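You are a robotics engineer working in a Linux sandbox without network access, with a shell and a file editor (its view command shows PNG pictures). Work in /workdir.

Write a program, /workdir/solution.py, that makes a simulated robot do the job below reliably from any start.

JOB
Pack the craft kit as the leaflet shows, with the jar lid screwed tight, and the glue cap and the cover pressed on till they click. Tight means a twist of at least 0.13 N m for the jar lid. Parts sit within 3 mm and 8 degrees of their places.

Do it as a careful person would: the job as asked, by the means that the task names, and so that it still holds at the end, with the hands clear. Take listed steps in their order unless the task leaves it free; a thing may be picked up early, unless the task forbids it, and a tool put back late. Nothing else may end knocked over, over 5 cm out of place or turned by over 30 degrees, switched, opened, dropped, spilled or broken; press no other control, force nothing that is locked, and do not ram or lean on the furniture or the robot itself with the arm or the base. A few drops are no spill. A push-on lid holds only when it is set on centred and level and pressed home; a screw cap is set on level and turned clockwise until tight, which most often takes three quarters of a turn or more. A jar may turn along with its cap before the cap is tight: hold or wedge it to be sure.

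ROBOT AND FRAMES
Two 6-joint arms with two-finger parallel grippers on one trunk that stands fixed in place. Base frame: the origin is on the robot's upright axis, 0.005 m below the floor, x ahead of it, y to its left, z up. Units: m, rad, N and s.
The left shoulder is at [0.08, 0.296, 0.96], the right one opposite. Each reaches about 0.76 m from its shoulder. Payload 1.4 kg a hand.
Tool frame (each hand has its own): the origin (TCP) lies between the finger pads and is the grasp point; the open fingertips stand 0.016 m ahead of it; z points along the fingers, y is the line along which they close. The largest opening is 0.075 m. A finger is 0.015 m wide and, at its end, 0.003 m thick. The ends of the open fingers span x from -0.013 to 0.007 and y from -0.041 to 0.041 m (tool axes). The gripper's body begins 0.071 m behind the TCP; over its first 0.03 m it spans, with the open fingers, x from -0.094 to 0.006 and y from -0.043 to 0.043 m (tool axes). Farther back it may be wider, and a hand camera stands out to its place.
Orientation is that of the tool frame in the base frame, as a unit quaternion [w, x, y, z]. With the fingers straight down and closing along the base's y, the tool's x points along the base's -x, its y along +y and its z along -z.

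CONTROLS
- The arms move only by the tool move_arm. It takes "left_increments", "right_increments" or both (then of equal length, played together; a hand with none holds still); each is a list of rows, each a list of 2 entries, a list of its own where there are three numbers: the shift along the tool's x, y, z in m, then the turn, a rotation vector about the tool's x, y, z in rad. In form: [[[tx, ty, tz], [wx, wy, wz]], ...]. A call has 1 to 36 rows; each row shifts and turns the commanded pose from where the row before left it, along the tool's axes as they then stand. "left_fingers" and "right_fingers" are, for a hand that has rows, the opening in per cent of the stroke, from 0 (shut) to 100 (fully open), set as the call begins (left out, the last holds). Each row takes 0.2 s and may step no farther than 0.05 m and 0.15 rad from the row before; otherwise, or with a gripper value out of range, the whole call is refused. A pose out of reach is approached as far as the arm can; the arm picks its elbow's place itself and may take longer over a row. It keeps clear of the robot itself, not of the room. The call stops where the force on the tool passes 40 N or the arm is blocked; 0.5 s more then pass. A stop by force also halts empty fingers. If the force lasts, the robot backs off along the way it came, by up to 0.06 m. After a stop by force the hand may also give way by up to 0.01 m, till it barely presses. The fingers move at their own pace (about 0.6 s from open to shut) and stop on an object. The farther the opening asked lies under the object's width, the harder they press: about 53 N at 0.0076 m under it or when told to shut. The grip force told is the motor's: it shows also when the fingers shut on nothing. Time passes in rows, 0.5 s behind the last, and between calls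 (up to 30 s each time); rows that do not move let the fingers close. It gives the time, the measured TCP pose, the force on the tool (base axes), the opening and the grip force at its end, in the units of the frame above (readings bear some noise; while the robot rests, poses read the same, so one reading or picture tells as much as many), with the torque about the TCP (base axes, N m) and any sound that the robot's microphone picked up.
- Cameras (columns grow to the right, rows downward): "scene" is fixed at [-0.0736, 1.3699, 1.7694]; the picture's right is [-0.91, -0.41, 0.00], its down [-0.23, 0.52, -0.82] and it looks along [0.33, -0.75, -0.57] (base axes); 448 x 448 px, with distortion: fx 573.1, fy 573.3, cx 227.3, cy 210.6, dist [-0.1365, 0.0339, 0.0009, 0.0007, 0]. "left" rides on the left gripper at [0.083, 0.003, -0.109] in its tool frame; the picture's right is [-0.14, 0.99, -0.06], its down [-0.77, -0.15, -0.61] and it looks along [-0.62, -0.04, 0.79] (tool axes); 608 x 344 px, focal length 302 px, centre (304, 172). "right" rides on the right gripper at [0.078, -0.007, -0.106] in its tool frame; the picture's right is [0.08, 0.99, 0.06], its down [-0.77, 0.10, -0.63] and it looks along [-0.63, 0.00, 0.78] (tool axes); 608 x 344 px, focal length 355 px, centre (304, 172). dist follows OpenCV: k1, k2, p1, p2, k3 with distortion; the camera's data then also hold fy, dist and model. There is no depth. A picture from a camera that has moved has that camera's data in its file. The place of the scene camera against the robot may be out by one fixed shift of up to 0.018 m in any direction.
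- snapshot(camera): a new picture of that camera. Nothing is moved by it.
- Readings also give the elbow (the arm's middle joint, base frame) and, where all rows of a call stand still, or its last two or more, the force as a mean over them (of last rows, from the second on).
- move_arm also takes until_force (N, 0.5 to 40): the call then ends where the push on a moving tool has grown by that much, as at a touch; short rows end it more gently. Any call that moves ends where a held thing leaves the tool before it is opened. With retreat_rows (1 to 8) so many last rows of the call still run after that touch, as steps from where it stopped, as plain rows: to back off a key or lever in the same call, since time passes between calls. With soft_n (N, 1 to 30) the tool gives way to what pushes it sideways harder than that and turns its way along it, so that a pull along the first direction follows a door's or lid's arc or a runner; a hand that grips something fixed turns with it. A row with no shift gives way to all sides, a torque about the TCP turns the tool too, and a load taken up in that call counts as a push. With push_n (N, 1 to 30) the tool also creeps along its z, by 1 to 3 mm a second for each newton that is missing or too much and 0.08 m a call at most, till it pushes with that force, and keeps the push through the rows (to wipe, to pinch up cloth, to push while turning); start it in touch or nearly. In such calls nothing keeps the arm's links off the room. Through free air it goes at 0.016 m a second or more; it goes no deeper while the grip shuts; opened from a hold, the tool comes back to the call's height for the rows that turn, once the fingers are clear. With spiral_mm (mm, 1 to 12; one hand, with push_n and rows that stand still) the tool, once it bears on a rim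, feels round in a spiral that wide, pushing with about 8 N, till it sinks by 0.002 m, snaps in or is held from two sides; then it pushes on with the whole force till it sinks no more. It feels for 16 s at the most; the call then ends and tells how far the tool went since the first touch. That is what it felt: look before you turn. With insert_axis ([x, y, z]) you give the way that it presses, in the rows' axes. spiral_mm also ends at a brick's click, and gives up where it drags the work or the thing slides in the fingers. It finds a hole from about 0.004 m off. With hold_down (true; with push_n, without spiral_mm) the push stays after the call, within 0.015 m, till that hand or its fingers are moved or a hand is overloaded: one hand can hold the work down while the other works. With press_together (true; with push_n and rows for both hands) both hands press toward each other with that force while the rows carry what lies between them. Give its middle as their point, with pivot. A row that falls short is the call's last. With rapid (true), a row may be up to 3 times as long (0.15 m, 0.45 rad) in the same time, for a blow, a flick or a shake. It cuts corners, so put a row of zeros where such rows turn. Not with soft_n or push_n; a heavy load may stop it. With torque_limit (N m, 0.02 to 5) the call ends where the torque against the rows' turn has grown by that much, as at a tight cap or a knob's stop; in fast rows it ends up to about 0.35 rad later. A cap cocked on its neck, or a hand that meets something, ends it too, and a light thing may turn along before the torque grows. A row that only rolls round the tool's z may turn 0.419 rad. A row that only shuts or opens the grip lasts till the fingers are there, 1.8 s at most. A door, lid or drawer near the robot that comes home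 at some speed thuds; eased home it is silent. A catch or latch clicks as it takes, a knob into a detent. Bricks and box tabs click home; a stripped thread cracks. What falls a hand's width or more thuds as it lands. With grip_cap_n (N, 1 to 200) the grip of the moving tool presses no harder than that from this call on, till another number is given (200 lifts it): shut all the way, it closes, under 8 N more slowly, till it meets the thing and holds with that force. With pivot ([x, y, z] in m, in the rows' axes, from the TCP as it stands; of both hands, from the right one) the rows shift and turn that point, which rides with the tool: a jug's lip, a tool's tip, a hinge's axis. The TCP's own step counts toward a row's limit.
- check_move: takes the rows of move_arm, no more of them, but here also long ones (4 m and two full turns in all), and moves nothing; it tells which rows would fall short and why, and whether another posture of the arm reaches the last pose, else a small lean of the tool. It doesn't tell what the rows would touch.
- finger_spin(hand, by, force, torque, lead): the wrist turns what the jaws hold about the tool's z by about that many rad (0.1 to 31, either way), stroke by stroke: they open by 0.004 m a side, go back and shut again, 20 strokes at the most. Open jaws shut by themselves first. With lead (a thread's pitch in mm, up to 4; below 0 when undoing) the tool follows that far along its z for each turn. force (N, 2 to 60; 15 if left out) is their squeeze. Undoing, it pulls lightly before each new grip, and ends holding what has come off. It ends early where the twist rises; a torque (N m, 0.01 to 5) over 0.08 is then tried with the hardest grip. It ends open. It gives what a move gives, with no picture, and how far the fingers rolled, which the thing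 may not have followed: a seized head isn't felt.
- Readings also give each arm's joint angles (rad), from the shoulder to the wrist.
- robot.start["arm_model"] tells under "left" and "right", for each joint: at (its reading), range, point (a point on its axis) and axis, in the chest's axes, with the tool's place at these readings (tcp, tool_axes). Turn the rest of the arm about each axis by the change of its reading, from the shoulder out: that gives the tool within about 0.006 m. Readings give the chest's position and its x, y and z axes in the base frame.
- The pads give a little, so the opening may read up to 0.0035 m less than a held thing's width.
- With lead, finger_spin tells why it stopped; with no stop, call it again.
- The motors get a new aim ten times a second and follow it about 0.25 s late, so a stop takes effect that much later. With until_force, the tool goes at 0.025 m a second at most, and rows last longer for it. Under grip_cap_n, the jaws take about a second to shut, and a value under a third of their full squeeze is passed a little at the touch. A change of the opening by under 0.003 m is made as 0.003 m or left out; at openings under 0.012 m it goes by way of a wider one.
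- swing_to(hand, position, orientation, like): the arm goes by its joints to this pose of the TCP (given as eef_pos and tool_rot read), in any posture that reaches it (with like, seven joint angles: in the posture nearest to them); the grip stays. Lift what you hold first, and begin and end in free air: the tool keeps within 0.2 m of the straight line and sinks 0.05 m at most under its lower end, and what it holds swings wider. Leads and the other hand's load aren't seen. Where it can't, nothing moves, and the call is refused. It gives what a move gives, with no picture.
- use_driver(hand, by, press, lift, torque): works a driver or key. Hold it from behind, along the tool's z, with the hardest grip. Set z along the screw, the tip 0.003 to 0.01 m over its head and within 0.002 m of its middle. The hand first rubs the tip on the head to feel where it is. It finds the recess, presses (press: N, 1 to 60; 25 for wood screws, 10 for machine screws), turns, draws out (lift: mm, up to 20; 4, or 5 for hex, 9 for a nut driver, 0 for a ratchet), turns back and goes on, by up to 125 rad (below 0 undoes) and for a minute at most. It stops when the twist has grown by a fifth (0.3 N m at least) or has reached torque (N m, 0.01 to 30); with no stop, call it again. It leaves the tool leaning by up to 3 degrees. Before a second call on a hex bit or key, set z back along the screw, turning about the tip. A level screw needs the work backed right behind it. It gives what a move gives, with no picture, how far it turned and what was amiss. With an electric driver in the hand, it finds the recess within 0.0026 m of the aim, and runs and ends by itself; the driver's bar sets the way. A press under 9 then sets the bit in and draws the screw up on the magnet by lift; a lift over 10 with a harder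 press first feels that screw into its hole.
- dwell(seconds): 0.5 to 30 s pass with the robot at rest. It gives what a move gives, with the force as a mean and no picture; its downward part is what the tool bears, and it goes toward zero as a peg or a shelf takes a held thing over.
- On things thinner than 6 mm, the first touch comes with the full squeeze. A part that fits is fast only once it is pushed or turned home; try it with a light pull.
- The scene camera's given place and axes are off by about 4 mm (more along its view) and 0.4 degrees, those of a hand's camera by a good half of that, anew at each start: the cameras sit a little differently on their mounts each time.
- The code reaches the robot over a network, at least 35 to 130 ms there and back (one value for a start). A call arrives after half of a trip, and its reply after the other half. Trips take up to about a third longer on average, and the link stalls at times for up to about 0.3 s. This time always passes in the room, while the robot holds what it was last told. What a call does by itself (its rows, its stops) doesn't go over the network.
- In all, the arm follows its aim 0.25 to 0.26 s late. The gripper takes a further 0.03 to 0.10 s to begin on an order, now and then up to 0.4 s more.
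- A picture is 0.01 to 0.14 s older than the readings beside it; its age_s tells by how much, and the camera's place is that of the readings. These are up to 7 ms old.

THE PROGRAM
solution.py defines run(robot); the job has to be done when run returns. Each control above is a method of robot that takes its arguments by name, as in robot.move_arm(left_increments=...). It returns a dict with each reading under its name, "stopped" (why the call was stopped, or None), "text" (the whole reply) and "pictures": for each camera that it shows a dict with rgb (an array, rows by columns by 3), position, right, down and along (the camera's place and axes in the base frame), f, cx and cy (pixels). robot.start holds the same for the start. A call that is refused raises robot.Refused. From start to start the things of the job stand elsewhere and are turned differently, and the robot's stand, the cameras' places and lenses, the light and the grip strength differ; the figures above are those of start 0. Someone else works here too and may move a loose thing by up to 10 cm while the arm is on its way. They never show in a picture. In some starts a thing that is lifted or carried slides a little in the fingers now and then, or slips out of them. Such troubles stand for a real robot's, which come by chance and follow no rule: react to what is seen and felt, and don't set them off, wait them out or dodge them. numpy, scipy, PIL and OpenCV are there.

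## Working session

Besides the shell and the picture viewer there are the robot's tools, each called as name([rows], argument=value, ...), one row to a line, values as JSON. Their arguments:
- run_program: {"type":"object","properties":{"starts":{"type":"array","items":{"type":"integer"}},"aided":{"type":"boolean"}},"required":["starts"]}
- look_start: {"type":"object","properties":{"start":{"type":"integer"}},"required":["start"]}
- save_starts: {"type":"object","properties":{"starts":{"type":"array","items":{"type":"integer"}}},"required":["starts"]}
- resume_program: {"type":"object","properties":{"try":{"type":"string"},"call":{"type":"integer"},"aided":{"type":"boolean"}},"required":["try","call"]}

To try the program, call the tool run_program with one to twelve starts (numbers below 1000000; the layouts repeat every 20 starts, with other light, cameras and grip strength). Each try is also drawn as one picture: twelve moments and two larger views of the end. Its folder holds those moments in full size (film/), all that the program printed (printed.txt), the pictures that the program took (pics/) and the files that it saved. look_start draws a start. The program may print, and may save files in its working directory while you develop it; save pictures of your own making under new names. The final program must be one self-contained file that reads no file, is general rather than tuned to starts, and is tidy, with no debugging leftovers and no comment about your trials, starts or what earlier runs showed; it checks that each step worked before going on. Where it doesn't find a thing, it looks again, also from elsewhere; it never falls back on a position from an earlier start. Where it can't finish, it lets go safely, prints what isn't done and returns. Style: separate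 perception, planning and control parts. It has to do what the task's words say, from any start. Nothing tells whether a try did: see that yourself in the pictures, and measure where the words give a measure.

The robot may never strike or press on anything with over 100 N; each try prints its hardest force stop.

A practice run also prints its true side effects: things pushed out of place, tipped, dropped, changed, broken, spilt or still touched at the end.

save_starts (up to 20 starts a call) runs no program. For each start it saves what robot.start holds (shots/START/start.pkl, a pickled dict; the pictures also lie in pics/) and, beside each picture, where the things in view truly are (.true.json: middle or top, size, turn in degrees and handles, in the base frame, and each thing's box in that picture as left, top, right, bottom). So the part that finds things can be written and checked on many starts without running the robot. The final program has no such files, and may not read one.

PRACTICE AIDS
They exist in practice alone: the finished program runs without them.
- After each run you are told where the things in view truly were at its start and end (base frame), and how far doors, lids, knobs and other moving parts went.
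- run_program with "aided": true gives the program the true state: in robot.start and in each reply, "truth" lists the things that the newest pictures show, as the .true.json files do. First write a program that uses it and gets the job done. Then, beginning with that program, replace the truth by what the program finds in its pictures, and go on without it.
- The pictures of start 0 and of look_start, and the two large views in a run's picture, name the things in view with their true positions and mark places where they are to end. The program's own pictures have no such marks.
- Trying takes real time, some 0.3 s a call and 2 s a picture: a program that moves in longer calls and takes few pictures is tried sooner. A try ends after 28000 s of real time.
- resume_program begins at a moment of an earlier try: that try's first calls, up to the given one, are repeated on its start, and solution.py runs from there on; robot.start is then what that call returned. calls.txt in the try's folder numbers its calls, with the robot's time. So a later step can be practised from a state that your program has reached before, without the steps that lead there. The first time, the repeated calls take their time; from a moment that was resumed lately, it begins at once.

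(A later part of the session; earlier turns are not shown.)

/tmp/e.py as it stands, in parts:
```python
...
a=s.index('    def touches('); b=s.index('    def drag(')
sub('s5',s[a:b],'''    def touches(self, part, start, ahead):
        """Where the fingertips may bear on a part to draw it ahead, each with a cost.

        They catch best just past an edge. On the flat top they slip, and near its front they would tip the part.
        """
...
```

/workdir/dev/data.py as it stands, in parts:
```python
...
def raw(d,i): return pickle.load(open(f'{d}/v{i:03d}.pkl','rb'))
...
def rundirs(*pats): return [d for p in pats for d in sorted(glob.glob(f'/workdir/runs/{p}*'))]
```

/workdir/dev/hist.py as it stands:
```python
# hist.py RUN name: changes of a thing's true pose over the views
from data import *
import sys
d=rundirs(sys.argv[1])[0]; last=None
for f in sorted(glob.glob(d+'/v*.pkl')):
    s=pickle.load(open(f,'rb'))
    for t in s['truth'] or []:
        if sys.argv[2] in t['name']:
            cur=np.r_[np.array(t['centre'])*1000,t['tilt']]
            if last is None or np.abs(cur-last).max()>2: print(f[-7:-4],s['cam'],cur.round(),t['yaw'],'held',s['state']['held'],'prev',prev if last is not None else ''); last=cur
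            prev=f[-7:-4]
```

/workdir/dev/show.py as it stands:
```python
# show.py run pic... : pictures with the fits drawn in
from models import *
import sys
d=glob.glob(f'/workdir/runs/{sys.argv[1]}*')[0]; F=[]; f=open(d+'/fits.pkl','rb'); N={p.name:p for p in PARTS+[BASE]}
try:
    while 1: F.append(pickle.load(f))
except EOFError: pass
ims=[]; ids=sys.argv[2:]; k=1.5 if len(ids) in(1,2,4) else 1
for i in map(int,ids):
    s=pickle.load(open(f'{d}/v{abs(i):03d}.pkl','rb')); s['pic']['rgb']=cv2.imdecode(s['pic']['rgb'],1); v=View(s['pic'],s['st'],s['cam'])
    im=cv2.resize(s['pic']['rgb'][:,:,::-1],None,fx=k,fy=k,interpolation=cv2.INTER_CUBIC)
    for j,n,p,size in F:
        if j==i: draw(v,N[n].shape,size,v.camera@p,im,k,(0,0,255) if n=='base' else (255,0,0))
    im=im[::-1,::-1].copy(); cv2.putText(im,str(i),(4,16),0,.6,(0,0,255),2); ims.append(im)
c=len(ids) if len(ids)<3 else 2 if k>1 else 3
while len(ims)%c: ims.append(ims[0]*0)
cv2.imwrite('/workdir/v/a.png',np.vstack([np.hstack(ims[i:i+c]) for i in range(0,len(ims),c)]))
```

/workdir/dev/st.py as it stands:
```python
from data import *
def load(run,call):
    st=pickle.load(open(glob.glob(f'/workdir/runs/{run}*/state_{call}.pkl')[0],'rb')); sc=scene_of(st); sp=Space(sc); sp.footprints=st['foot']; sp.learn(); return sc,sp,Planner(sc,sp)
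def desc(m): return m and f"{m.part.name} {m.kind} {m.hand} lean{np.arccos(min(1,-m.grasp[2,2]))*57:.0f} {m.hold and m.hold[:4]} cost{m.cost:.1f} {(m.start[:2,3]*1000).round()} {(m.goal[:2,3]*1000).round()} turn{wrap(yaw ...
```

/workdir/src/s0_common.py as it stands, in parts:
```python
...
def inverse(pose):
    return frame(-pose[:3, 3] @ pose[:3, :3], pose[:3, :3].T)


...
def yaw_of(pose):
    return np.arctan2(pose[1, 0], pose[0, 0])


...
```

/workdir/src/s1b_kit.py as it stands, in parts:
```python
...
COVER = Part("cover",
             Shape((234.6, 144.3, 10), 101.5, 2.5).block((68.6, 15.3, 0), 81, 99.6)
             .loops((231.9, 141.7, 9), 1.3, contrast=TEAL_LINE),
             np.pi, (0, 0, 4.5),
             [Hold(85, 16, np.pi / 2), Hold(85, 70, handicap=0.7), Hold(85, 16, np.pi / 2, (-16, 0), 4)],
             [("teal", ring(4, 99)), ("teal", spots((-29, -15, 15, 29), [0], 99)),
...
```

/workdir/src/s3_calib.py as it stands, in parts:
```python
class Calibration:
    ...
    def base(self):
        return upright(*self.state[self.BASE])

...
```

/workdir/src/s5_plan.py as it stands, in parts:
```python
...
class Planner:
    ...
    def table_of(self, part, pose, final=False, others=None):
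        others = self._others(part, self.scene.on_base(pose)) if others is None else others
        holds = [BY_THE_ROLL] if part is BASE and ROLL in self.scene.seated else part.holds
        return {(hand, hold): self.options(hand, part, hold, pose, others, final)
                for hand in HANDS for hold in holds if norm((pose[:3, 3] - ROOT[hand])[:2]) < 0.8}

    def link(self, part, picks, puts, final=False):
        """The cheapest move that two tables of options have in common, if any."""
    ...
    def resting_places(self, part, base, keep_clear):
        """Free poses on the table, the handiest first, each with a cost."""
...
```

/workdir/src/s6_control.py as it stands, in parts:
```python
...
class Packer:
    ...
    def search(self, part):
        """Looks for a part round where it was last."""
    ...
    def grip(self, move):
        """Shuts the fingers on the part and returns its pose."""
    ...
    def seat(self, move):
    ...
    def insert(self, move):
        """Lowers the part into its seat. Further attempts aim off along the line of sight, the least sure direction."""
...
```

View /workdir/v/a.png

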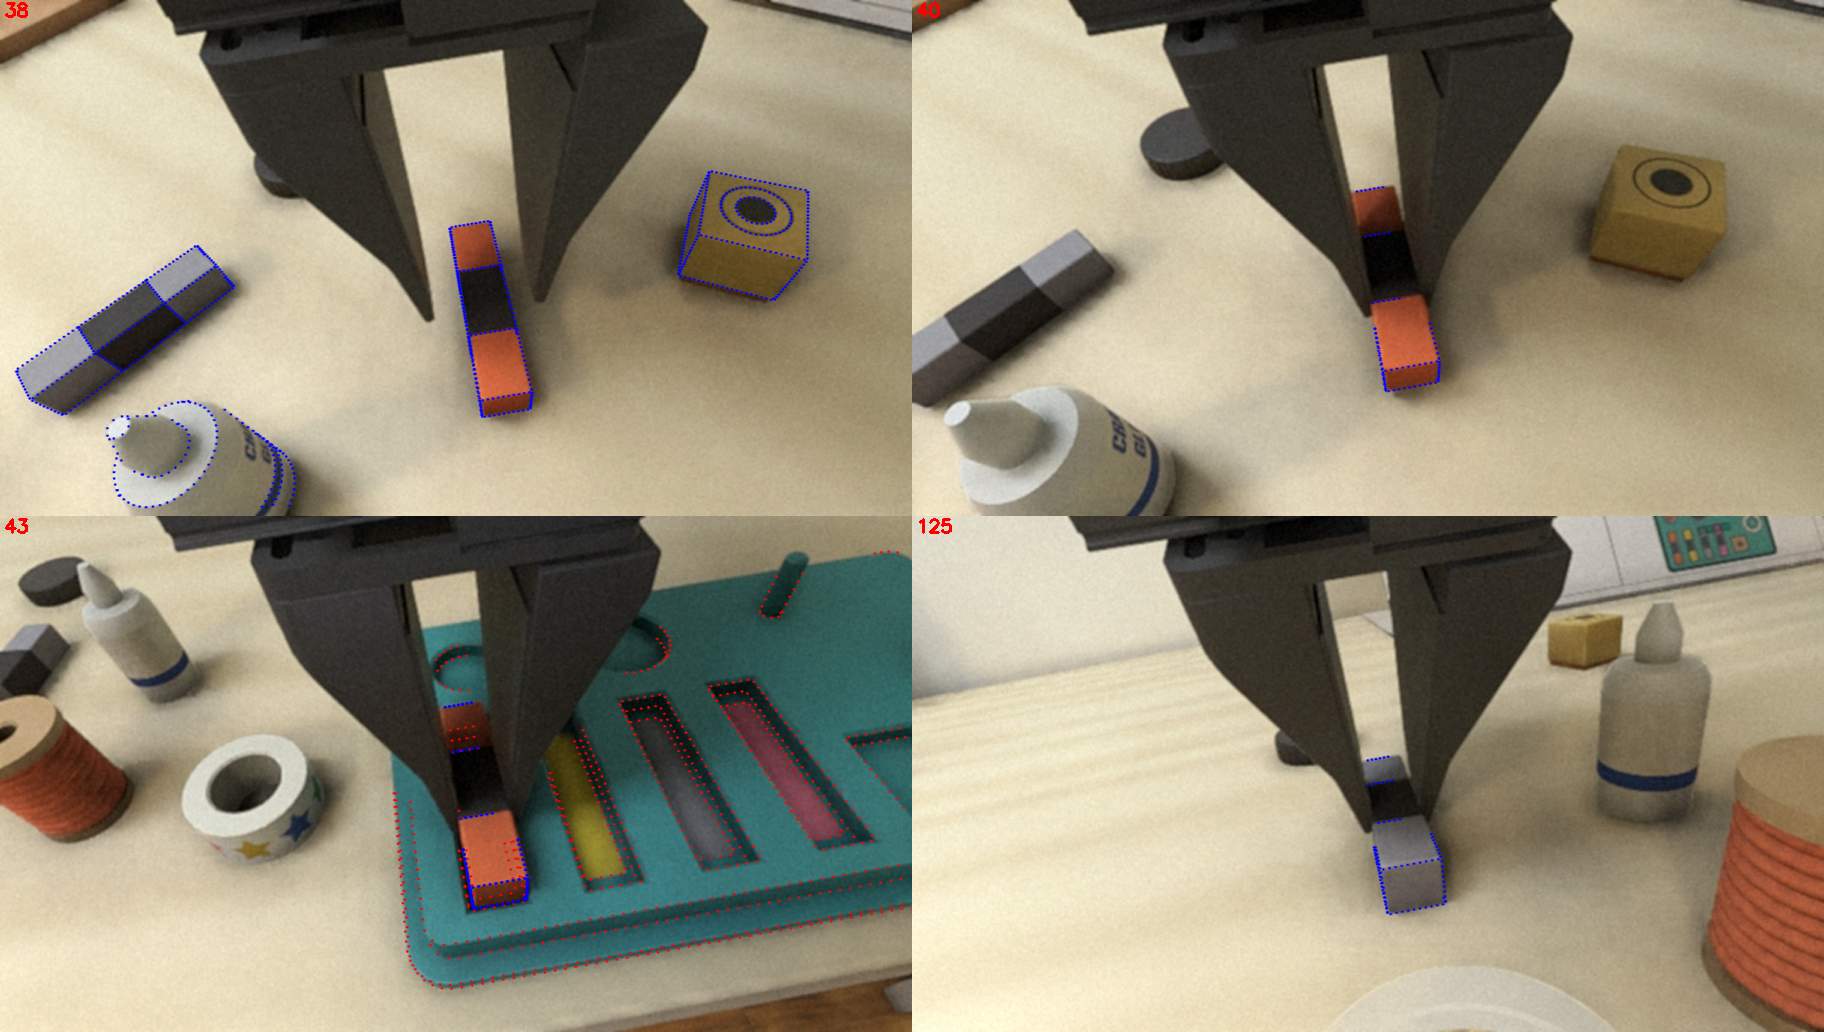

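```bash
cd /workdir/dev && cat > gz.py <<'E'
# gz.py RUN: for each seat move: grasp heights as estimated at the grip(s), at the line-up, and the height reached
from data import *
import sys,re
for d in rundirs(*sys.argv[1:]):
    L=open(d+'/log.txt').read().split('MOVE @')[1:]; print(d[-12:])
    for b in L:
        if ' seat ' not in b.split('\n')[0] or 'chalk' not in b.split('\n')[0]: continue
        grips=[int(x) for x in re.findall(r"grip_cap_n.*\n  #\d+ pic (\d+)",b)]
        m=re.search(r"F \[\s*\S+\s+\S+\s+(\S+)\s*\].*\n  #\d+ pic (\d+)\n(?:    .*\n)* gaugeS \[\s*\S+\s+\S+\s+(\S+).*z\[\s*(\S+)",b)
        if not m: continue
        z=lambda i:round(inverse(raw(d,i)['state']['in_hand'])[2,3]*1000,1)
        name=' '.join(b.split()[1:3]); lz=re.findall(rf"fit {grips[0]-1} {name} .*\[\s*\S+\s+\S+\s+(\S+)",b)
        print('  ',' '.join(b.split()[:7]),'loose dz',lz,'grips',[z(g+1) for g in grips],'lined',z(int(m[2])),'F',m[1],'h',m[3],m[4])
E
python gz.py 024; cat ../src/s2_track.py
```

```text
024_start100
   112 orange chalk seat left lean0 w15 loose dz ['0.5'] grips [np.float64(23.7)] lined 23.3 F 9.5 h 0.5 0.5
   133 yellow chalk seat left lean9 w15 loose dz ['-0.8'] grips [np.float64(23.1)] lined 22.4 F 9.1 h 2.3 2.5
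   159 grey chalk seat left lean0 w15 loose dz ['-0.4'] grips [np.float64(22.7)] lined 23.3 F 3.3 h 0.7 0.5
   182 pink chalk seat left lean0 w15 loose dz ['0.5'] grips [np.float64(22.9)] lined 22.9 F 5.4 h 0.6 0.5
024_start102
   114 orange chalk seat right lean0 w15 loose dz ['-1.2'] grips [np.float64(22.7)] lined 22.0 F 8.6 h 1.4 1.5
   136 yellow chalk seat right lean0 w15 loose dz ['-0.3'] grips [np.float64(24.1)] lined 23.7 F 6.2 h 0.1 -0.5
   172 grey chalk seat right lean0 w15 loose dz ['-0.4'] grips [np.float64(21.8)] lined 21.8 F 7.2 h 1.6 1.5
   199 pink chalk seat right lean14 w15 loose dz ['0.7'] grips [np.float64(22.9)] lined 22.3 F 11. h 1.9 1.5
024_start103
   102 orange chalk seat left lean0 w15 loose dz ['-2.2'] grips [np.float64(25.4), np.float64(21.7)] lined 20.6 F 14.1 h 3.5 3.5
   179 orange chalk seat left lean0 w15 loose dz ['-1.8'] grips [np.float64(20.5), np.float64(28.2)] lined 27.2 F 2. h 0.1 0.5
   234 yellow chalk seat left lean0 w15 loose dz ['-1.2'] grips [np.float64(22.6)] lined 21.9 F 11.7 h 2.5 2.5
   294 yellow chalk seat left lean21 w15 loose dz ['-0.8'] grips [np.float64(24.3)] lined 23.3 F 13.7 h 1.4 1.5
   325 grey chalk seat left lean0 w15 loose dz ['-1.2'] grips [np.float64(21.3)] lined 21.3 F 11.8 h 2.9 2.5
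   387 grey chalk seat left lean27 w15 loose dz ['-0.8'] grips [np.float64(23.5)] lined 23.2 F 7.6 h 1.9 1.5
   485 pink chalk seat right lean0 w15 loose dz ['-1.1'] grips [np.float64(22.2)] lined 21.2 F 7. h 5.8 4.5
   561 pink chalk seat right lean0 w15 loose dz ['-0.7'] grips [np.float64(24.7)] lined 23.7 F 3.7 h 0.9 0.5
024_start107
   48 orange chalk seat left lean7 w15 loose dz ['-0.5'] grips [np.float64(24.0)] lined 23.8 F 1.7 h -0. -0.7
   88 yellow chalk seat left lean7 w15 loose dz ['-0.3'] grips [np.float64(22.1)] lined 21.7 F 4.8 h 2.6 2.3
   160 yellow chalk seat left lean7 w15 loose dz ['0.1'] grips [np.float64(23.3)] lined 22.7 F 2.1 h 1.7 1.3
   207 grey chalk seat left lean0 w15 loose dz ['0.2'] grips [np.float64(23.8)] lined 23.7 F 2.6 h 1. 0.3
   226 pink chalk seat left lean0 w15 loose dz ['0.1'] grips [np.float64(21.5)] lined 21.2 F 5.8 h 2.7 3.3
   315 pink chalk seat left lean21 w15 loose dz ['0.7'] grips [np.float64(23.8)] lined 25.8 F 3.8 h -0.1 0.3
024_start114
   102 orange chalk seat left lean0 w15 loose dz ['-0.1'] grips [np.float64(22.3)] lined 21.9 F 7. h 2.1 3.2
   124 yellow chalk seat right lean14 w15 loose dz ['-0.'] grips [np.float64(24.0)] lined 23.8 F 4.2 h 0.8 1.2
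   171 grey chalk seat left lean0 w15 loose dz ['0.1'] grips [np.float64(21.9)] lined 21.9 F 5.4 h 1.7 2.2
   197 pink chalk seat left lean14 w15 loose dz ['-0.1'] grips [np.float64(23.0)] lined 22.8 F 8.4 h 1.9 2.2
024_start118
   140 orange chalk seat left lean0 w15 loose dz ['-0.4'] grips [np.float64(22.2)] lined 22.3 F 7.7 h 1.5 2.2
   159 yellow chalk seat right lean7 w15 loose dz ['0.3'] grips [np.float64(23.5)] lined 23.5 F 3.5 h 0.5 1.2
   205 grey chalk seat left lean0 w15 loose dz ['-0.3'] grips [np.float64(23.1)] lined 22.9 F 4. h 0.7 1.2
   229 pink chalk seat right lean0 w15 loose dz ['-0.1'] grips [np.float64(24.2)] lined 24.1 F 1.8 h 0.3 0.2
# ======================================================================================
# Perception
# ======================================================================================


class View:
    """A picture of a hand camera, with the arm's readings at that moment."""

    FINGER = [(6, 0, 16), (-6, 0, 16), (6, 2, 16), (7, 9, -14), (8, 28, -55), (8, 28, -70), (-72, 0, -62)]
    PALM = list(itertools.product((8, -94), (-66, 66), (-62, -90)))

    def __init__(self, picture, readings, hand):
        reading = tool_reading(readings, hand)
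        self.hand, self.joints, self.opening = hand, backward(hand, reading), readings[hand + "_opening"]
        self.focal, self.centre = picture["f"], np.array([picture["cx"], picture["cy"]]) - 0.5
        u, _, v = np.linalg.svd(np.array([picture["right"], picture["down"], picture["along"]]).T)
        self.given_mount = inverse(reading) @ frame(picture["position"], u @ v)
        self.image = cv2.GaussianBlur(np.asarray(picture["rgb"], np.float32), (0, 0), 0.6)
        self.place(reading, self.given_mount)

    def place(self, tool, mount):
        """Sets where the tool and the camera truly are, and masks the gripper out."""
        self.tool, self.camera = tool, tool @ mount
        self.free = np.ones(self.image.shape[:2], np.uint8)
        finger = np.array(self.FINGER) * MM + [0, self.opening / 2, 0]
        for side in (-1, 1):
            self.blank(self.free, apply(tool, finger[[0, 1, 2, 3, 6]] * [1, side, 1]), 4)
            self.blank(self.free, apply(tool, finger[[1, 3, 4, 5, 6]] * [1, side, 1]), 5)
        self.blank(self.free, apply(tool, np.array(self.PALM) * MM), 12)

    def pixels(self, points):
        local = (points - self.camera[:3, 3]) @ self.camera[:3, :3]
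        return local[..., :2] * (self.focal / np.maximum(local[..., 2:], 0.002)) + self.centre

    def blank(self, mask, points, margin):
        polygon = cv2.convexHull(np.clip(self.pixels(points), -2e4, 2e4).round().astype(np.int32))
        cv2.fillConvexPoly(mask, polygon, 0)
        cv2.polylines(mask, [polygon], True, 0, 2 * margin)

    def mask_without(self, hulls):
        mask = self.free.copy()
        for hull in hulls:
            self.blank(mask, hull, 3)
        return mask

    def within(self, pixels, mask):
        height, width = mask.shape
        x, y = pixels[..., 0] + 0.5, pixels[..., 1] + 0.5
        inside = (x > 4) & (x < width - 4) & (y > 4) & (y < height - 4)
        return inside & (mask[(y * inside).astype(int), (x * inside).astype(int)] > 0)

    def edge_pixels(self, points, tangents):
        pixels = self.pixels(points)
        along = unit(self.pixels(points + 1e-4 * tangents) - pixels)
        return pixels, along[..., ::-1] * [1, -1]

    def nearest_edges(self, pixels, normals, contrasts, spread):
        """For each pixel: the offset of the likeliest edge along its normal, and a weight."""
        reach = max(2.5, np.ceil(2.5 * spread)) + 3
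        offsets = np.arange(-reach, reach + 0.1, 0.5)
        line = pixels[:, None] + offsets[:, None] * normals[:, None]
        own = sum(sample(self.image, line + k * normals[:, None, ::-1] * [1, -1]) for k in (-0.7, 0.7)) / 2
        profile, count = own.copy(), np.ones(len(own))
        for k in (-2, -1, 1, 2):
            alike = (norm(np.roll(pixels, k, 0) - pixels) < 9) & ((np.roll(normals, k, 0) * normals).sum(1) > 0.8)
            profile[alike] += np.roll(own, k, 0)[alike]
            count += alike
        profile /= count[:, None, None]
        tinted = np.einsum("npc,nc->np", profile, contrasts[:, :3])
        slope = np.select([contrasts[:, 3:] > 0, contrasts.any(1, keepdims=True)],
                          [tinted[:, 6:-6] - np.maximum(tinted[:, :-12], tinted[:, 12:]),
                           tinted[:, 7:-5] - tinted[:, 5:-7]], norm(profile[:, 7:-5] - profile[:, 5:-7]))
        before, here, after, offsets = slope[:, :-2], np.maximum(slope[:, 1:-1], 0), slope[:, 2:], offsets[7:-7]
        score = here / (here + 5) * np.exp(-0.5 * (offsets / spread) ** 2) * ((here >= before) & (here > after))
        best = np.arange(len(pixels)), score.argmax(1)
        curve = np.minimum(before[best] - 2 * here[best] + after[best], -1e-6)
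        return offsets[best[1]] + np.clip(0.25 * (before[best] - after[best]) / curve, -0.5, 0.5), score[best]

    def edge_field(self):
        """Edge strength and direction per pixel, as a vector of the doubled angle."""
        gx, gy = cv2.Sobel(self.image, -1, 1, 0) / 8, cv2.Sobel(self.image, -1, 0, 1) / 8
        xx, xy, yy = (np.einsum("ijc,ijc->ij", a, b) for a, b in ((gx, gx), (gx, gy), (gy, gy)))
        return cv2.GaussianBlur(np.dstack([xx - yy, 2 * xy]) * (self.free / (xx + yy + 16))[..., None], (0, 0), 1.5)

    def tones(self):
        """Per pixel: log red over green, log blue over green and log brightness, less those of the table."""
        logs = np.log(self.image + 8)
        tones = np.dstack([logs[..., 0] - logs[..., 1], logs[..., 2] - logs[..., 1], np.log(self.image.mean(2) + 8)])
        table = tones[(self.free > 0) & (np.abs(tones - TABLE_TONE) < [0.16, 0.28, 0.55]).all(2)][::7]
        return tones - np.median(np.vstack([table, [TABLE_TONE] * 300]), 0).astype(np.float32)

    def likeness(self, colour, pixels):
        """From 0 to 1: how well the pixels match a colour of the palette, or with "not", fail to."""
        middle, spread = PALETTE[colour.removeprefix("not ")]
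        match = 1 / (1 + (np.square((sample(self.tones, pixels) - middle) / spread).sum(-1) / 7) ** 3)
        return 1 - match if colour.startswith("not ") else match


def sample(image, pixels):
    """Bilinear samples at an array of pixels."""
    count = pixels.size // 2
    grid = np.zeros((count // 256 + 1, 256, 2), np.float32)
    grid.reshape(-1, 2)[:count] = pixels.reshape(-1, 2)
    values = cv2.remap(image, grid, None, cv2.INTER_LINEAR, borderMode=cv2.BORDER_REPLICATE)
    return values.reshape(-1, *image.shape[2:])[:count].reshape(pixels.shape[:-1] + image.shape[2:])


def doubled(normals):
    return np.stack([normals[..., 0] ** 2 - normals[..., 1] ** 2, 2 * normals[..., 0] * normals[..., 1]], -1)


class Fit:
    """Fits a shape's edges to a picture, starting from a guess.

    leeway holds the standard deviations of the guess: three shifts and three turns along the given axes.
    """

    def __init__(self, view, shape, size, guess, leeway, hidden_by=(), search=0, spread=3, axes=np.eye(3)):
        self.view, self.shape, self.size, self.guess = view, shape, size, guess
        self.stiffness = np.kron(np.eye(2), axes) @ np.diag(1 / np.square(leeway)) @ np.kron(np.eye(2), axes.T)
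        self.mask = view.mask_without(hidden_by)
        self.pose, self.quality, self.count, self.share = guess, 0.0, 0, 0.0
        self.covariance = np.linalg.inv(self.stiffness)
        for start in [guess] + (self._seeds(search) if search else []):
            self._refine(start, spread)

    def departure(self):
        """By how many pixels the edges found lie off those of the guess."""
        rows = self._rows(self.pose, self._edges(self.pose)[0])[2]
        return np.sqrt(np.mean(np.square(rows @ twist_between(self.pose, self.guess))))

    def _edges(self, pose):
        marks = self.shape.edges(apply(inverse(pose), self.view.camera[:3, 3]) / self.size)
        keep = self.view.within(self.view.pixels(apply(pose, marks[:, :3] * self.size)), self.mask)
        return marks[keep], keep.sum() / max(len(keep), 1)

    def _rows(self, pose, marks):
        """Pixels and normals of the edges, and how a twist of the shape moves them along the normals."""
        view, points = self.view, apply(pose, marks[:, :3] * self.size)
        pixels, normals = view.edge_pixels(points, marks[:, 3:6] @ pose[:3, :3].T)
        depth = (points - view.camera[:3, 3]) @ view.camera[:3, 2:3]
        push = np.c_[normals * view.focal, -(normals * (pixels - view.centre)).sum(1)] / depth @ view.camera[:3, :3].T
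        return pixels, normals, np.c_[push, np.cross(points - pose[:3, 3], push)]

    def _seeds(self, search):
        """Poses near the guess at which the edges, slid over the picture, match best."""
        marks, found = self._edges(self.guess)[0], []
        if len(marks) < 12:
            return []
        marks = marks[::len(marks) // 200 + 1]
        steps = np.arange(-search, search + 1, 2.0)
        slides = np.stack(np.meshgrid(steps, steps), -1).reshape(-1, 2)
        turn_step = 4 / max(np.abs(self._rows(self.guess, marks)[2][:, 5]).max(), 1e-6)
        turn_count = min(int(2 / np.sqrt(self.stiffness[5, 5]) / turn_step), 4)
        for k in range(-turn_count, turn_count + 1):
            pose = nudged(self.guess, np.r_[0, 0, 0, UP * k * turn_step])
            pixels, normals, rows = self._rows(pose, marks)
            score = np.einsum("spk,pk->s", sample(self.view.edge_field, pixels + slides[:, None]), doubled(normals))
            grid = score.reshape(len(steps), -1)
            solver = np.linalg.solve(rows.T @ rows + 4 * self.stiffness, rows.T)
            found += [(score[i], pose, solver @ (normals @ slides[i]))
                      for i in np.flatnonzero((grid == cv2.dilate(grid, np.ones((3, 3)))) & (grid > 0.6 * grid.max()))]
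        return [nudged(pose, twist) for _, pose, twist in sorted(found, key=lambda f: -f[0])[:3]]

    def _refine(self, pose, spread):
        for spreads in ((spread, spread, 2, 2), (1.5, 1.2, 1, 1, 1)):
            marks, share = self._edges(pose)
            if len(marks) < 12:
                return
            for s in spreads:
                pixels, normals, rows = self._rows(pose, marks)
                offsets, weights = self.view.nearest_edges(pixels, normals, marks[:, 6:], s)
                weighted = rows.T * weights / (s * s * (0.5 + len(marks) / 200))
                covariance = np.linalg.inv(weighted @ rows + self.stiffness)
                pull = weighted @ offsets + self.stiffness @ twist_between(pose, self.guess)
                pose = nudged(pose, covariance @ pull)
        if weights.sum() / (len(marks) + 15) > self.quality * self.count / (self.count + 15):
            self.pose, self.quality, self.count, self.share = pose, weights.mean(), len(marks), share
            self.covariance = covariance
```

```bash
cd /workdir && sed -n '1040,1112p' runs/024_start114/log.txt | grep -vE "^    fit .* (orange|yellow|grey|pink|stamp|spool|stick|glue|jar)|seated" | cut -c1-170; cd dev; python hist.py 024_start114 'kit cover'
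```

```text
  #517 move r n7 t811.8 [ 676.1 -300.2  865.8] F [-2.5 -0.7 -3. ] Mz 0.03 o 0.0684  
  #518 move r n10 t814.5 [ 538.8 -241.6  865.8] F [ 3.   0.5 -2.7] Mz 0.02 o 0.0684  
  #519 pic 154
    fit 154 cover q0.77 c0.46 sh0.51 n204 [-0.4  0.   0.1  0.  -0.2 -0.1]
    dep 0.22
    fit 154 cover q0.77 c0.46 sh0.51 n204 [-0.3  0.   0.1  0.  -0.1 -0.1]
  #520 move r n7 t816.6 [ 541.2 -240.   848.4] F [ 0.9 -0.2  0.5] Mz 0.0 o 0.0684 {'until_force': 22} 
  #521 move r n6 t818.4 [ 542.6 -239.7  841.9] F [ 0.4 -0.9  3.9] Mz 0.0 o 0.0684  
  #522 move r n2 t820.4 [ 542.7 -239.4  842.7] F [-0.1  0.2  0.9] Mz 0.02 o 0.075  
  #523 move r n9 t822.8 [ 527.9 -244.3  873. ] F [ 2.8  0.9 -0.9] Mz -0.05 o 0.075  
  #524 pic 155
    fit 155 cover q0.74 c0.78 sh0.53 n213 [ 1.6 -0.6  2.1  0.1  0.2 -0.4]
  #525 move r n12 t826.2 [ 243.4 -272.  1038. ] F [ 0.3 -0.7 -0.7] Mz 0.01 o 0.021  
  #526 move l n21 t831.0 [462.2  75.6 934.2] F [ 3.1 -1.6  1. ] Mz 0.03 o 0.0039  
  #527 pic 156
    fit 156 base q0.71 c1.00 sh0.77 n1155 [ 0.3  3.  -0.   0.3 -0.1 -0.2]
 DOUBT stamp None TRUE [0.8 0.9] z[ 0.2 27.2] tilt0 yaw0.0
  #528 move l n11 t834.7 [387.2 116.8 934.1] F [ 2.6 -2.5  1.2] Mz -0.04 o 0.0039  
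  #529 pic 157
    fit 157 base q0.73 c1.00 sh0.55 n764 [ 1.6  3.1  0.3  0.1 -0.2 -0.1]
 DOUBT stamp None TRUE [0.8 0.9] z[ 0.2 27.2] tilt0 yaw0.0
  #530 move l n15 t838.7 [ 244.9  272.8 1039.4] F [-0.7  0.4 -1.4] Mz 0.03 o 0.0199  
  #531 move r n12 t841.9 [331.2   6.7 935. ] F [-3.2 -3.7 -1.5] Mz 0.0 o 0.0022  
  #532 pic 158
    fit 158 base q0.77 c1.00 sh0.92 n1243 [ 1.1  2.9 -0.7  0.   0.   0.1]
MOVE @532 cover seat right lean21 w16 cost0.6 [ 551.6 -225.6] [399.6  62.5] cpu81
  #533 move r n16 t846.2 [ 547.3 -221.7  872.2] F [-0.3 -0.2  0.3] Mz 0.04 o 0.0312  
  #534 pic 159
    fit 159 cover q0.80 c0.91 sh0.64 n267 [ 0.5 -0.3  1.4  0.  -0.1 -0.1]
  #535 move r n2 t847.4 [ 545.6 -225.4  866.5] F [5.6 1.9 0.8] Mz 0.0 o 0.0312  
  #536 pic 160
    fit 160 cover q0.79 c0.90 sh0.63 n262 [ 0.4 -1.2  1.7  0.  -0.1  0. ]
  #537 move r n9 t849.9 [ 548.2 -232.8  847. ] F [1.3 0.1 1.3] Mz -0.06 o 0.0312 {'until_force': 22} 
  #538 move r n3 t851.1 [ 547.  -232.1  843.2] F [4.7 1.5 0.4] Mz -0.05 o 0.0312 {'until_force': 22} 
  #539 move r n3 t852.3 [ 547.7 -233.1  843.6] F [-0.1  0.9 -0.3] Mz -0.03 o 0.0312 {'until_force': 22} 
  #540 move r n3 t853.9 [ 548.7 -232.6  844.8] F [2.2 0.8 2.6] Mz 0.01 o 0.0153 {'grip_cap_n': 45} 
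  #541 pic 161
    fit 161 cover q0.77 c0.55 sh0.45 n189 [-0.1  0.3 -0.7 -0.  -0.1 -0.3]
  #542 move r n7 t856.0 [ 548.3 -232.6  867.4] F [-1.8  0.1 -1.1] Mz 0.02 o 0.0153  
  !#543 move r n30 t859.4 [ 474.8 -153.9  969.1] F [-1.9 -1.2 -1.7] Mz 0.03 o 0.0  stopped in row 10 (right hand): the held thing left the tool; the commanded pose is now
SETBACK stopped in row 10 (right hand): the held thing left the tool; the commanded pose is now the measured one
  #544 move r n2 t860.6 [ 474.8 -154.1  969.2] F [-0.7 -0.7  0.6] Mz -0.01 o 0.031  
  #545 move r n11 t863.4 [ 526.7 -137.4 1012. ] F [3.8 1.6 1.1] Mz 0.0 o 0.031  
  #546 move r n8 t865.7 [ 391.8 -121.9  935.5] F [4.  1.5 0.4] Mz -0.01 o 0.004  
  #547 pic 162
    fit 162 base q0.80 c1.00 sh0.13 n180 [1.3 3.7 1.7 0.1 0.1 0.4]
 FIND {'cover': None}
001 left [ 684. -294.  793.    0.] -69.0 held None prev 
154 right [ 546. -239.  816.    1.] -70.0 held cover prev 153
155 right [ 551. -235.  793.    0.] -70.0 held None prev 154
162 right [ 440. -180.  802.    7.] -40.0 held None prev 161
```

View /workdir/runs/024_start114/film.png

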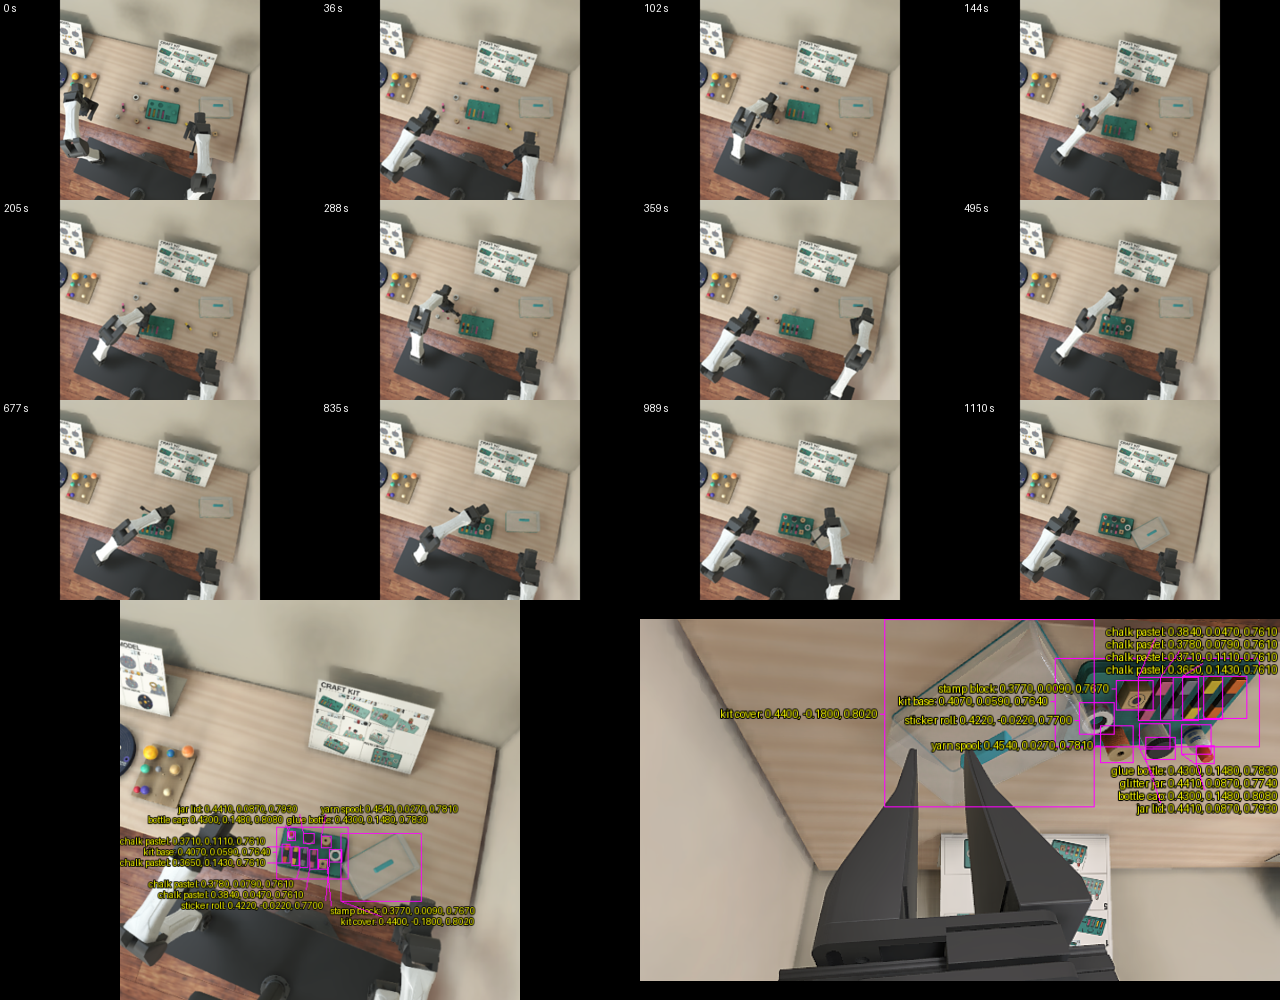

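```bash
cd /workdir && f(){ sed -n "$2" runs/024_start$1/log.txt | grep -vE "^    fit .* (orange|yellow|grey|pink|spool|stick|glue|jar|glitt)|seated|dep" | cut -c1-130; echo; }; f 118 '108,119p;976,1002p;1104,1127p'; f 107 '1298,1310p'; f 100 '829,838p'; grep MOVE runs/024_start118/log.txt | grep cover | cut -c1-100
```

```text
  #72 move r n13 t137.6 [ 245.7 -271.2 1041.8] F [ 1.8 -0.8  1.2] Mz 0.0 o 0.0199  
  #73 move l n14 t141.0 [549.1  89.8 808.1] F [-0.6  0.1  1.9] Mz -0.02 o 0.0381  
  #74 pic 29
    fit 29 base q0.22 c1.00 sh0.17 n201 [-1.5  7.6 -6.2  0.1  0.5  4.1]
    fit 29 base q0.33 c1.00 sh0.35 n431 [ 3.   4.6  0.5  0.2 -0.2 -2.9]
    fit 29 base q0.69 c1.00 sh0.19 n230 [ 3.2  4.6  0.3  0.2 -0.2 -3. ]
    fit 29 cover q0.83 c0.22 sh0.32 n133 [-0.4 -1.5  0.1 -0.  -0.1 -0.3]
SETBACK the base isn't where it was
  #75 move l n2 t142.6 [549.1  89.8 808.1] F [-0.8  0.3  1.9] Mz -0.03 o 0.0381  
  #516 move l n7 t851.0 [402.9  65.4 820.2] F [ 0.4 -0.9 -2.2] Mz -0.01 o 0.0514  
  #517 pic 163
    fit 163 base q0.60 c1.00 sh0.50 n609 [-0.7  1.3  0.3  0.2 -0.2  0.3]
 DONE jar lid TRUE [-0.4  0.1] z[ 0.9 10.9] tilt0 yaw147.0 8.5 2 True
MOVE @517 cover drag right lean59 wNone cost5.2 [ 741.8 -152. ] [ 663.6 -168.9] cpu97
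  #518 move l n12 t855.4 [ 243.3  270.4 1040.5] F [ 0.5 -1.5  0.6] Mz 0.04 o 0.0196  
  #519 move r n17 t859.4 [ 733.5 -139.2  888.1] F [-7.9 -3.   0.1] Mz 0.0 o 0.0003  
  #520 pic 164
    fit 164 cover q0.79 c0.58 sh0.24 n92 [-1.   5.7 -1.2  0.1  0.1  0.3]
SETBACK the cover isn't where it was
  #521 move r n2 t860.6 [ 733.5 -139.2  888.1] F [-7.4 -1.4  0.9] Mz 0.0 o 0.0003  
  #522 move r n8 t862.8 [ 734.  -140.6  927. ] F [ 4.5  1.3 -0.7] Mz -0.02 o 0.0003  
  #523 move r n19 t867.3 [ 535.6 -158.2  939.9] F [-1.7  0.4 -1.9] Mz 0.03 o 0.0028  
  #524 pic 165
 FIND {'cover': [742.0, -151.0]}
MOVE @524 cover drag right lean55 wNone cost5.3 [ 742.1 -150.8] [ 664.  -167.9] cpu98
  #525 move r n24 t874.2 [ 733.1 -137.8  885.2] F [-7.8 -3.  -0.4] Mz 0.04 o 0.0  
  #526 pic 166
    fit 166 cover q0.58 c0.87 sh0.52 n216 [ 1.5  4.4 -0.7  0.1  0.2  0.8]
  #527 move r n8 t876.6 [ 732.5 -133.   861.9] F [-2.  -0.3  2.3] Mz -0.01 o 0.0  
  #528 move r n5 t878.1 [ 729.9 -132.7  854.1] F [-7.6 -2.3 -1.2] Mz -0.01 o 0.0  
  #529 move r n5 t879.7 [ 721.4 -133.7  839.4] F [-5.9 -2.2  1.3] Mz 0.02 o 0.0  
  #530 move r n5 t881.3 [ 722.2 -134.2  837.8] F [ 0.5 -0.5  4.2] Mz 0.03 o 0.0  
  #531 move r n19 t885.7 [ 645.6 -150.5  838.1] F [4.8 1.9 2. ] Mz 0.06 o 0.0  
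  #532 move r n9 t888.0 [ 636.2 -153.7  863.3] F [-0.7  0.1 -2.3] Mz 0.0 o 0.0  
  #613 move r n5 t1073.5 [ 595.  -163.   840.4] F [4.6 1.6 8.3] Mz -0.04 o 0.0  
  #614 move r n5 t1075.1 [ 595.2 -162.6  841.1] F [-5.3 -1.6  1.9] Mz -0.01 o 0.0  
  #615 move r n5 t1076.8 [ 594.9 -162.8  840.2] F [-2.5 -1.   6. ] Mz 0.01 o 0.0  
  #616 move r n14 t1080.2 [ 563.8 -139.6  840.9] F [ 6.4 -0.4  4.4] Mz 0.06 o 0.0  
  #617 move r n9 t1082.5 [ 551.1 -138.9  873. ] F [4.8 1.9 0.1] Mz 0.01 o 0.0  
  #618 move r n8 t1084.8 [ 493.3 -191.7  936.5] F [-0.4 -0.3 -1.4] Mz 0.07 o 0.0038  
  #619 pic 181
    fit 181 base q0.75 c1.00 sh0.03 n45 [ 1.7  0.1  0.3  0.  -0.  -0.4]
 FIND {'cover': [598.0, -149.0]}
MOVE @619 cover relay right lean40 w16 cost7.0 [ 597.7 -149.2] [625. -75.] cpu112
  #620 move r n10 t1088.7 [ 576.9 -156.2  877.1] F [ 3.1 -0.5 -0.1] Mz -0.03 o 0.0311  
  #621 pic 182
    fit 182 cover q0.73 c0.86 sh0.55 n218 [-15.4  -0.5   1.   -0.    0.5   0.5]
SETBACK the cover has moved
  #622 move r n2 t1089.8 [ 576.9 -156.2  877.1] F [ 1.5  1.3 -0.9] Mz -0.02 o 0.0311  
  #623 move r n8 t1092.0 [ 578.3 -157.1  915.7] F [ 0.3  0.3 -1.9] Mz -0.02 o 0.0311  
MOVE @623 cover relay left lean66 w70 cost4.7 [ 582.3 -149.8] [575. 150.] cpu113
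  #624 move r n13 t1095.8 [ 245.4 -271.2 1043.4] F [ 0.2  0.7 -1.5] Mz 0.0 o 0.0199  
  #625 move l n18 t1100.0 [ 574.5 -110.5  881.5] F [-4.1  2.   0.6] Mz 0.04 o 0.0749  
  #626 pic 183
    fit 183 cover q0.73 c0.30 sh0.20 n72 [-2.6 18.7  1.4 -0.1  0.1  1.4]
SETBACK the cover isn't where it was
  #627 move l n2 t1101.1 [ 574.5 -110.5  881.5] F [-3.6  2.3  0.8] Mz 0.02 o 0.0749  
  #628 move l n8 t1103.3 [ 574.6 -109.8  919.9] F [-0.8 -0.2 -1.3] Mz 0.01 o 0.0749  

  #603 pic 185
    fit 185 base q0.58 c1.00 sh0.67 n858 [-0.5  0.7 -0.2 -0.  -0.3 -0.1]
 DONE jar lid TRUE [0.1 0.4] z[ 1.1 11.1] tilt0 yaw-31.0 9.4 2 True
MOVE @603 cover drag right lean64 wNone cost6.0 [ 772.6 -310.3] [ 726.8 -290.1] cpu87
  #604 move l n13 t880.2 [ 243.9  271.5 1038.2] F [ 1.5 -0.6  1.9] Mz -0.02 o 0.021  
  #605 move r n17 t884.3 [ 771.4 -313.3  869.4] F [-6.7  0.4  1.3] Mz -0.01 o 0.0  
  #606 pic 186
    fit 186 cover q0.44 c0.26 sh0.29 n120 [-1.9 -1.9 -2.5  0.1  0.2  6.6]
SETBACK the cover isn't where it was
  #607 move r n2 t885.6 [ 771.4 -313.3  869.4] F [-8.  -0.4  0.3] Mz -0.03 o 0.0  
  #608 move r n8 t887.8 [ 771.5 -314.3  910.9] F [-3.9  0.2 -0.8] Mz 0.0 o 0.0  

  #398 move r n27 t642.1 [ 518.1 -162.8  934.1] F [-5.  -0.9 -0.6] Mz 0.04 o 0.0039  
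  #399 pic 128
 FIND {'jar lid': [677.0, -150.0]}
MOVE @399 cover relay left lean66 w16 cost2.7 [ 543.  -217.9] [475. 275.] cpu82
  #400 move r n15 t649.1 [ 245.4 -271.1 1041.6] F [1.2 1.3 1.9] Mz 0.01 o 0.0199  
  #401 move l n18 t653.3 [ 529.8 -179.8  874.7] F [-4.8  4.   1.8] Mz 0.04 o 0.0302  
  #402 pic 129
    fit 129 cover q0.46 c0.32 sh0.29 n121 [-10.7   3.1   1.9  -0.   -0.    1.4]
SETBACK the cover isn't where it was
  #403 move l n2 t654.5 [ 529.8 -179.8  874.7] F [-4.4  4.1  0.6] Mz 0.03 o 0.0302  

MOVE @517 cover drag right lean59 wNone cost5.2 [ 741.8 -152. ] [ 663.6 -168.9] cpu97
MOVE @524 cover drag right lean55 wNone cost5.3 [ 742.1 -150.8] [ 664.  -167.9] cpu98
MOVE @534 cover drag right lean55 wNone cost5.3 [ 742.5 -150.4] [ 664.3 -167.5] cpu100
MOVE @545 cover drag right lean55 wNone cost5.3 [ 742.2 -150.3] [ 664.  -167.4] cpu102
MOVE @554 cover drag right lean55 wNone cost5.3 [ 742.1 -150.1] [ 664.  -167.3] cpu104
MOVE @565 cover drag right lean46 wNone cost5.3 [ 741.6 -150.5] [ 663.5 -167.6] cpu105
MOVE @576 cover drag right lean41 wNone cost5.2 [ 667.8 -168.2] [ 618.9 -178.8] cpu107
MOVE @588 cover drag right lean32 wNone cost5.7 [ 633.  -176.3] [ 603.5 -170.7] cpu109
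MOVE @601 cover drag right lean27 wNone cost5.8 [ 616.4 -174.2] [ 574.5 -146.9] cpu110
MOVE @619 cover relay right lean40 w16 cost7.0 [ 597.7 -149.2] [625. -75.] cpu112
MOVE @623 cover relay left lean66 w70 cost4.7 [ 582.3 -149.8] [575. 150.] cpu113
MOVE @631 cover relay left lean66 w70 cost4.7 [ 580.2 -150.3] [575. 150.] cpu114
MOVE @639 cover relay left lean66 w70 cost4.7 [ 580.4 -150.1] [575. 150.] cpu115
MOVE @647 cover relay left lean66 w70 cost4.7 [ 580.6 -150.1] [575. 150.] cpu117
MOVE @655 cover relay left lean66 w70 cost4.7 [ 580.1 -150.5] [575. 150.] cpu118
MOVE @663 cover relay left lean66 w70 cost4.7 [ 580.1 -150.3] [575. 150.] cpu120
```

```bash
cd /workdir/dev && cat > /tmp/a.py <<'E'
import sys; sys.path.insert(0,'/workdir/dev')
from st import *
import time
np.set_printoptions(suppress=True,linewidth=200)
for run,call in (('024_start118',517),('024_start118',619)):
    sc,sp,pl=load(run,call); p=COVER
    print(sc.calibration.base[:3,3],yaw_of(sc.calibration.base)*57,sc.size)
    picks=pl.table_of(p,sc.loose[p]); puts=pl.table_of(p,sc.seat(p),True)
    for T in (picks,puts):
        for k,v in T.items():
            if np.isfinite(v[0]).any(): print(k[0],k[1][1],k[1][3],v[0].round(1))
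        print()
    R=list(pl.resting_places(p,None,None)); print(len(R))
    for c,pose in R[:80]:
        rest=pl.table_of(p,pose); a,b=pl.link(p,picks,rest),pl.link(p,rest,puts)
        if a: print(round(c,2),(pose[:2,3]*1000).round(),round(yaw_of(pose)*57),a and (a.hand,round(a.cost,1)),b and (b.hand,round(b.cost,1)))
E
python /tmp/a.py | sed 's/np.float64//g' | head -70
```

```text
[0.394767   0.02718186 0.74710487] -45.3109675444733 0.0009729508094204268
right 16 (0, 0) [inf inf inf inf inf inf inf inf inf inf inf inf inf 0.3 0.6]
right 16 (-16, 0) [inf inf inf inf inf inf inf inf inf inf inf inf inf 1.3 1.4]

left 16 (0, 0) [inf inf inf inf 0.1 0.  0.1 0.2 0.4 inf inf inf inf inf inf]
left 70 (0, 0) [inf 1.7 1.3 1.  0.8 0.8 0.9 1.1 1.3 inf inf inf inf inf inf]
left 16 (-16, 0) [inf inf inf inf 4.1 4.  4.1 4.2 4.4 inf inf inf inf inf inf]
right 16 (0, 0) [inf inf 0.8 0.4 0.2 0.3 0.4 inf inf inf inf inf inf inf inf]
right 70 (0, 0) [inf inf inf inf inf 0.9 0.8 0.9 1.  inf inf inf inf inf inf]
right 16 (-16, 0) [inf 5.1 4.7 4.4 4.2 4.3 4.4 inf inf inf inf inf inf inf inf]

45
1.5 [ 575. -125.] 39 ('right', (0.7)) None
1.6 [ 600. -150.] 9 ('right', (0.6)) None
1.72 [ 625. -125.] 39 ('right', (0.7)) None
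1.75 [ 650. -150.] 9 ('right', (0.6)) None
1.83 [ 600. -100.] 69 ('right', (1.2)) None
1.86 [ 650. -125.] 159 ('right', (0.9)) None
1.93 [625. -75.] 39 ('right', (0.7)) None
1.97 [ 650. -100.] 69 ('right', (1.2)) None
2.0 [ 650. -100.] 9 ('right', (0.6)) None
2.03 [ 700. -150.] 9 ('right', (0.6)) None
2.06 [625. -50.] 69 ('right', (1.1)) None
2.06 [ 675. -100.] 39 ('right', (0.7)) None
2.14 [675. -75.] 159 ('right', (1.0)) None
2.15 [ 700. -100.] 9 ('right', (0.6)) None
2.23 [675. -50.] 39 ('right', (0.7)) None
2.28 [675. -50.] 69 ('right', (1.8)) None
2.33 [650.   0.] 69 ('right', (1.7)) None
2.34 [ 750. -150.] 9 ('right', (0.7)) None
2.34 [675. -50.] 9 ('right', (0.6)) None
2.36 [ 725. -100.] 39 ('right', (0.8)) None
2.36 [ 725. -100.] 159 ('right', (1.7)) None
2.45 [675. -25.] 159 ('right', (1.8)) None
[0.394767   0.02718186 0.74710487] -45.3109675444733 0.0009729508094204268
right 16 (0, 0) [inf inf inf inf inf inf inf inf 0.1 0.1 0.1 0.2 0.2 0.3 0.6]
right 16 (-16, 0) [inf inf inf inf inf inf inf 1.  1.1 1.1 1.1 1.2 1.2 1.3 1.4]

left 16 (0, 0) [inf inf inf inf 0.1 0.  0.1 0.2 0.4 inf inf inf inf inf inf]
left 70 (0, 0) [inf 1.7 1.3 1.  0.8 0.8 0.9 1.1 1.3 inf inf inf inf inf inf]
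left 16 (-16, 0) [inf inf inf inf 4.1 4.  4.1 4.2 4.4 inf inf inf inf inf inf]
right 16 (0, 0) [inf inf 0.8 0.4 0.2 0.3 0.4 inf inf inf inf inf inf inf inf]
right 70 (0, 0) [inf inf inf inf inf 0.9 0.8 0.9 1.  inf inf inf inf inf inf]
right 16 (-16, 0) [inf 5.1 4.7 4.4 4.2 4.3 4.4 inf inf inf inf inf inf inf inf]

49
1.08 [ 575. -125.] 42 ('right', (0.2)) None
1.2 [ 600. -150.] 12 ('right', (0.1)) None
1.46 [ 625. -125.] 42 ('right', (0.3)) None
1.56 [ 600. -100.] 72 ('right', (0.6)) None
1.57 [ 650. -150.] 12 ('right', (0.2)) None
1.67 [625. -75.] 42 ('right', (0.4)) None
1.69 [ 650. -125.] 161 ('right', (0.5)) None
1.81 [ 625. -100.] 12 ('right', (0.2)) None
1.82 [ 650. -100.] 72 ('right', (1.4)) None
1.88 [625. -50.] 72 ('right', (0.9)) None
1.94 [ 675. -100.] 12 ('right', (0.4)) None
1.99 [ 675. -100.] 42 ('right', (0.6)) None
2.04 [ 700. -150.] 12 ('right', (0.4)) None
2.07 [650. -75.] 161 ('right', (0.7)) None
2.18 [675. -50.] 42 ('right', (0.5)) None
2.22 [ 700. -100.] 161 ('right', (1.0)) None
2.23 [675. -50.] 72 ('right', (3.6)) None
2.25 [650.   0.] 72 ('right', (1.7)) None
2.32 [675. -50.] 12 ('right', (0.5)) None
2.4 [ 725. -100.] 12 ('right', (0.6)) None
2.4 [675. -25.] 161 ('right', (1.6)) None
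2.45 [ 725. -100.] 42 ('right', (1.3)) None
2.52 [ 750. -150.] 12 ('right', (0.7)) None
```

```bash
cd /workdir/dev && python show.py 024_start118 29 164 166 181 182 183
```

```text
(no output)
```

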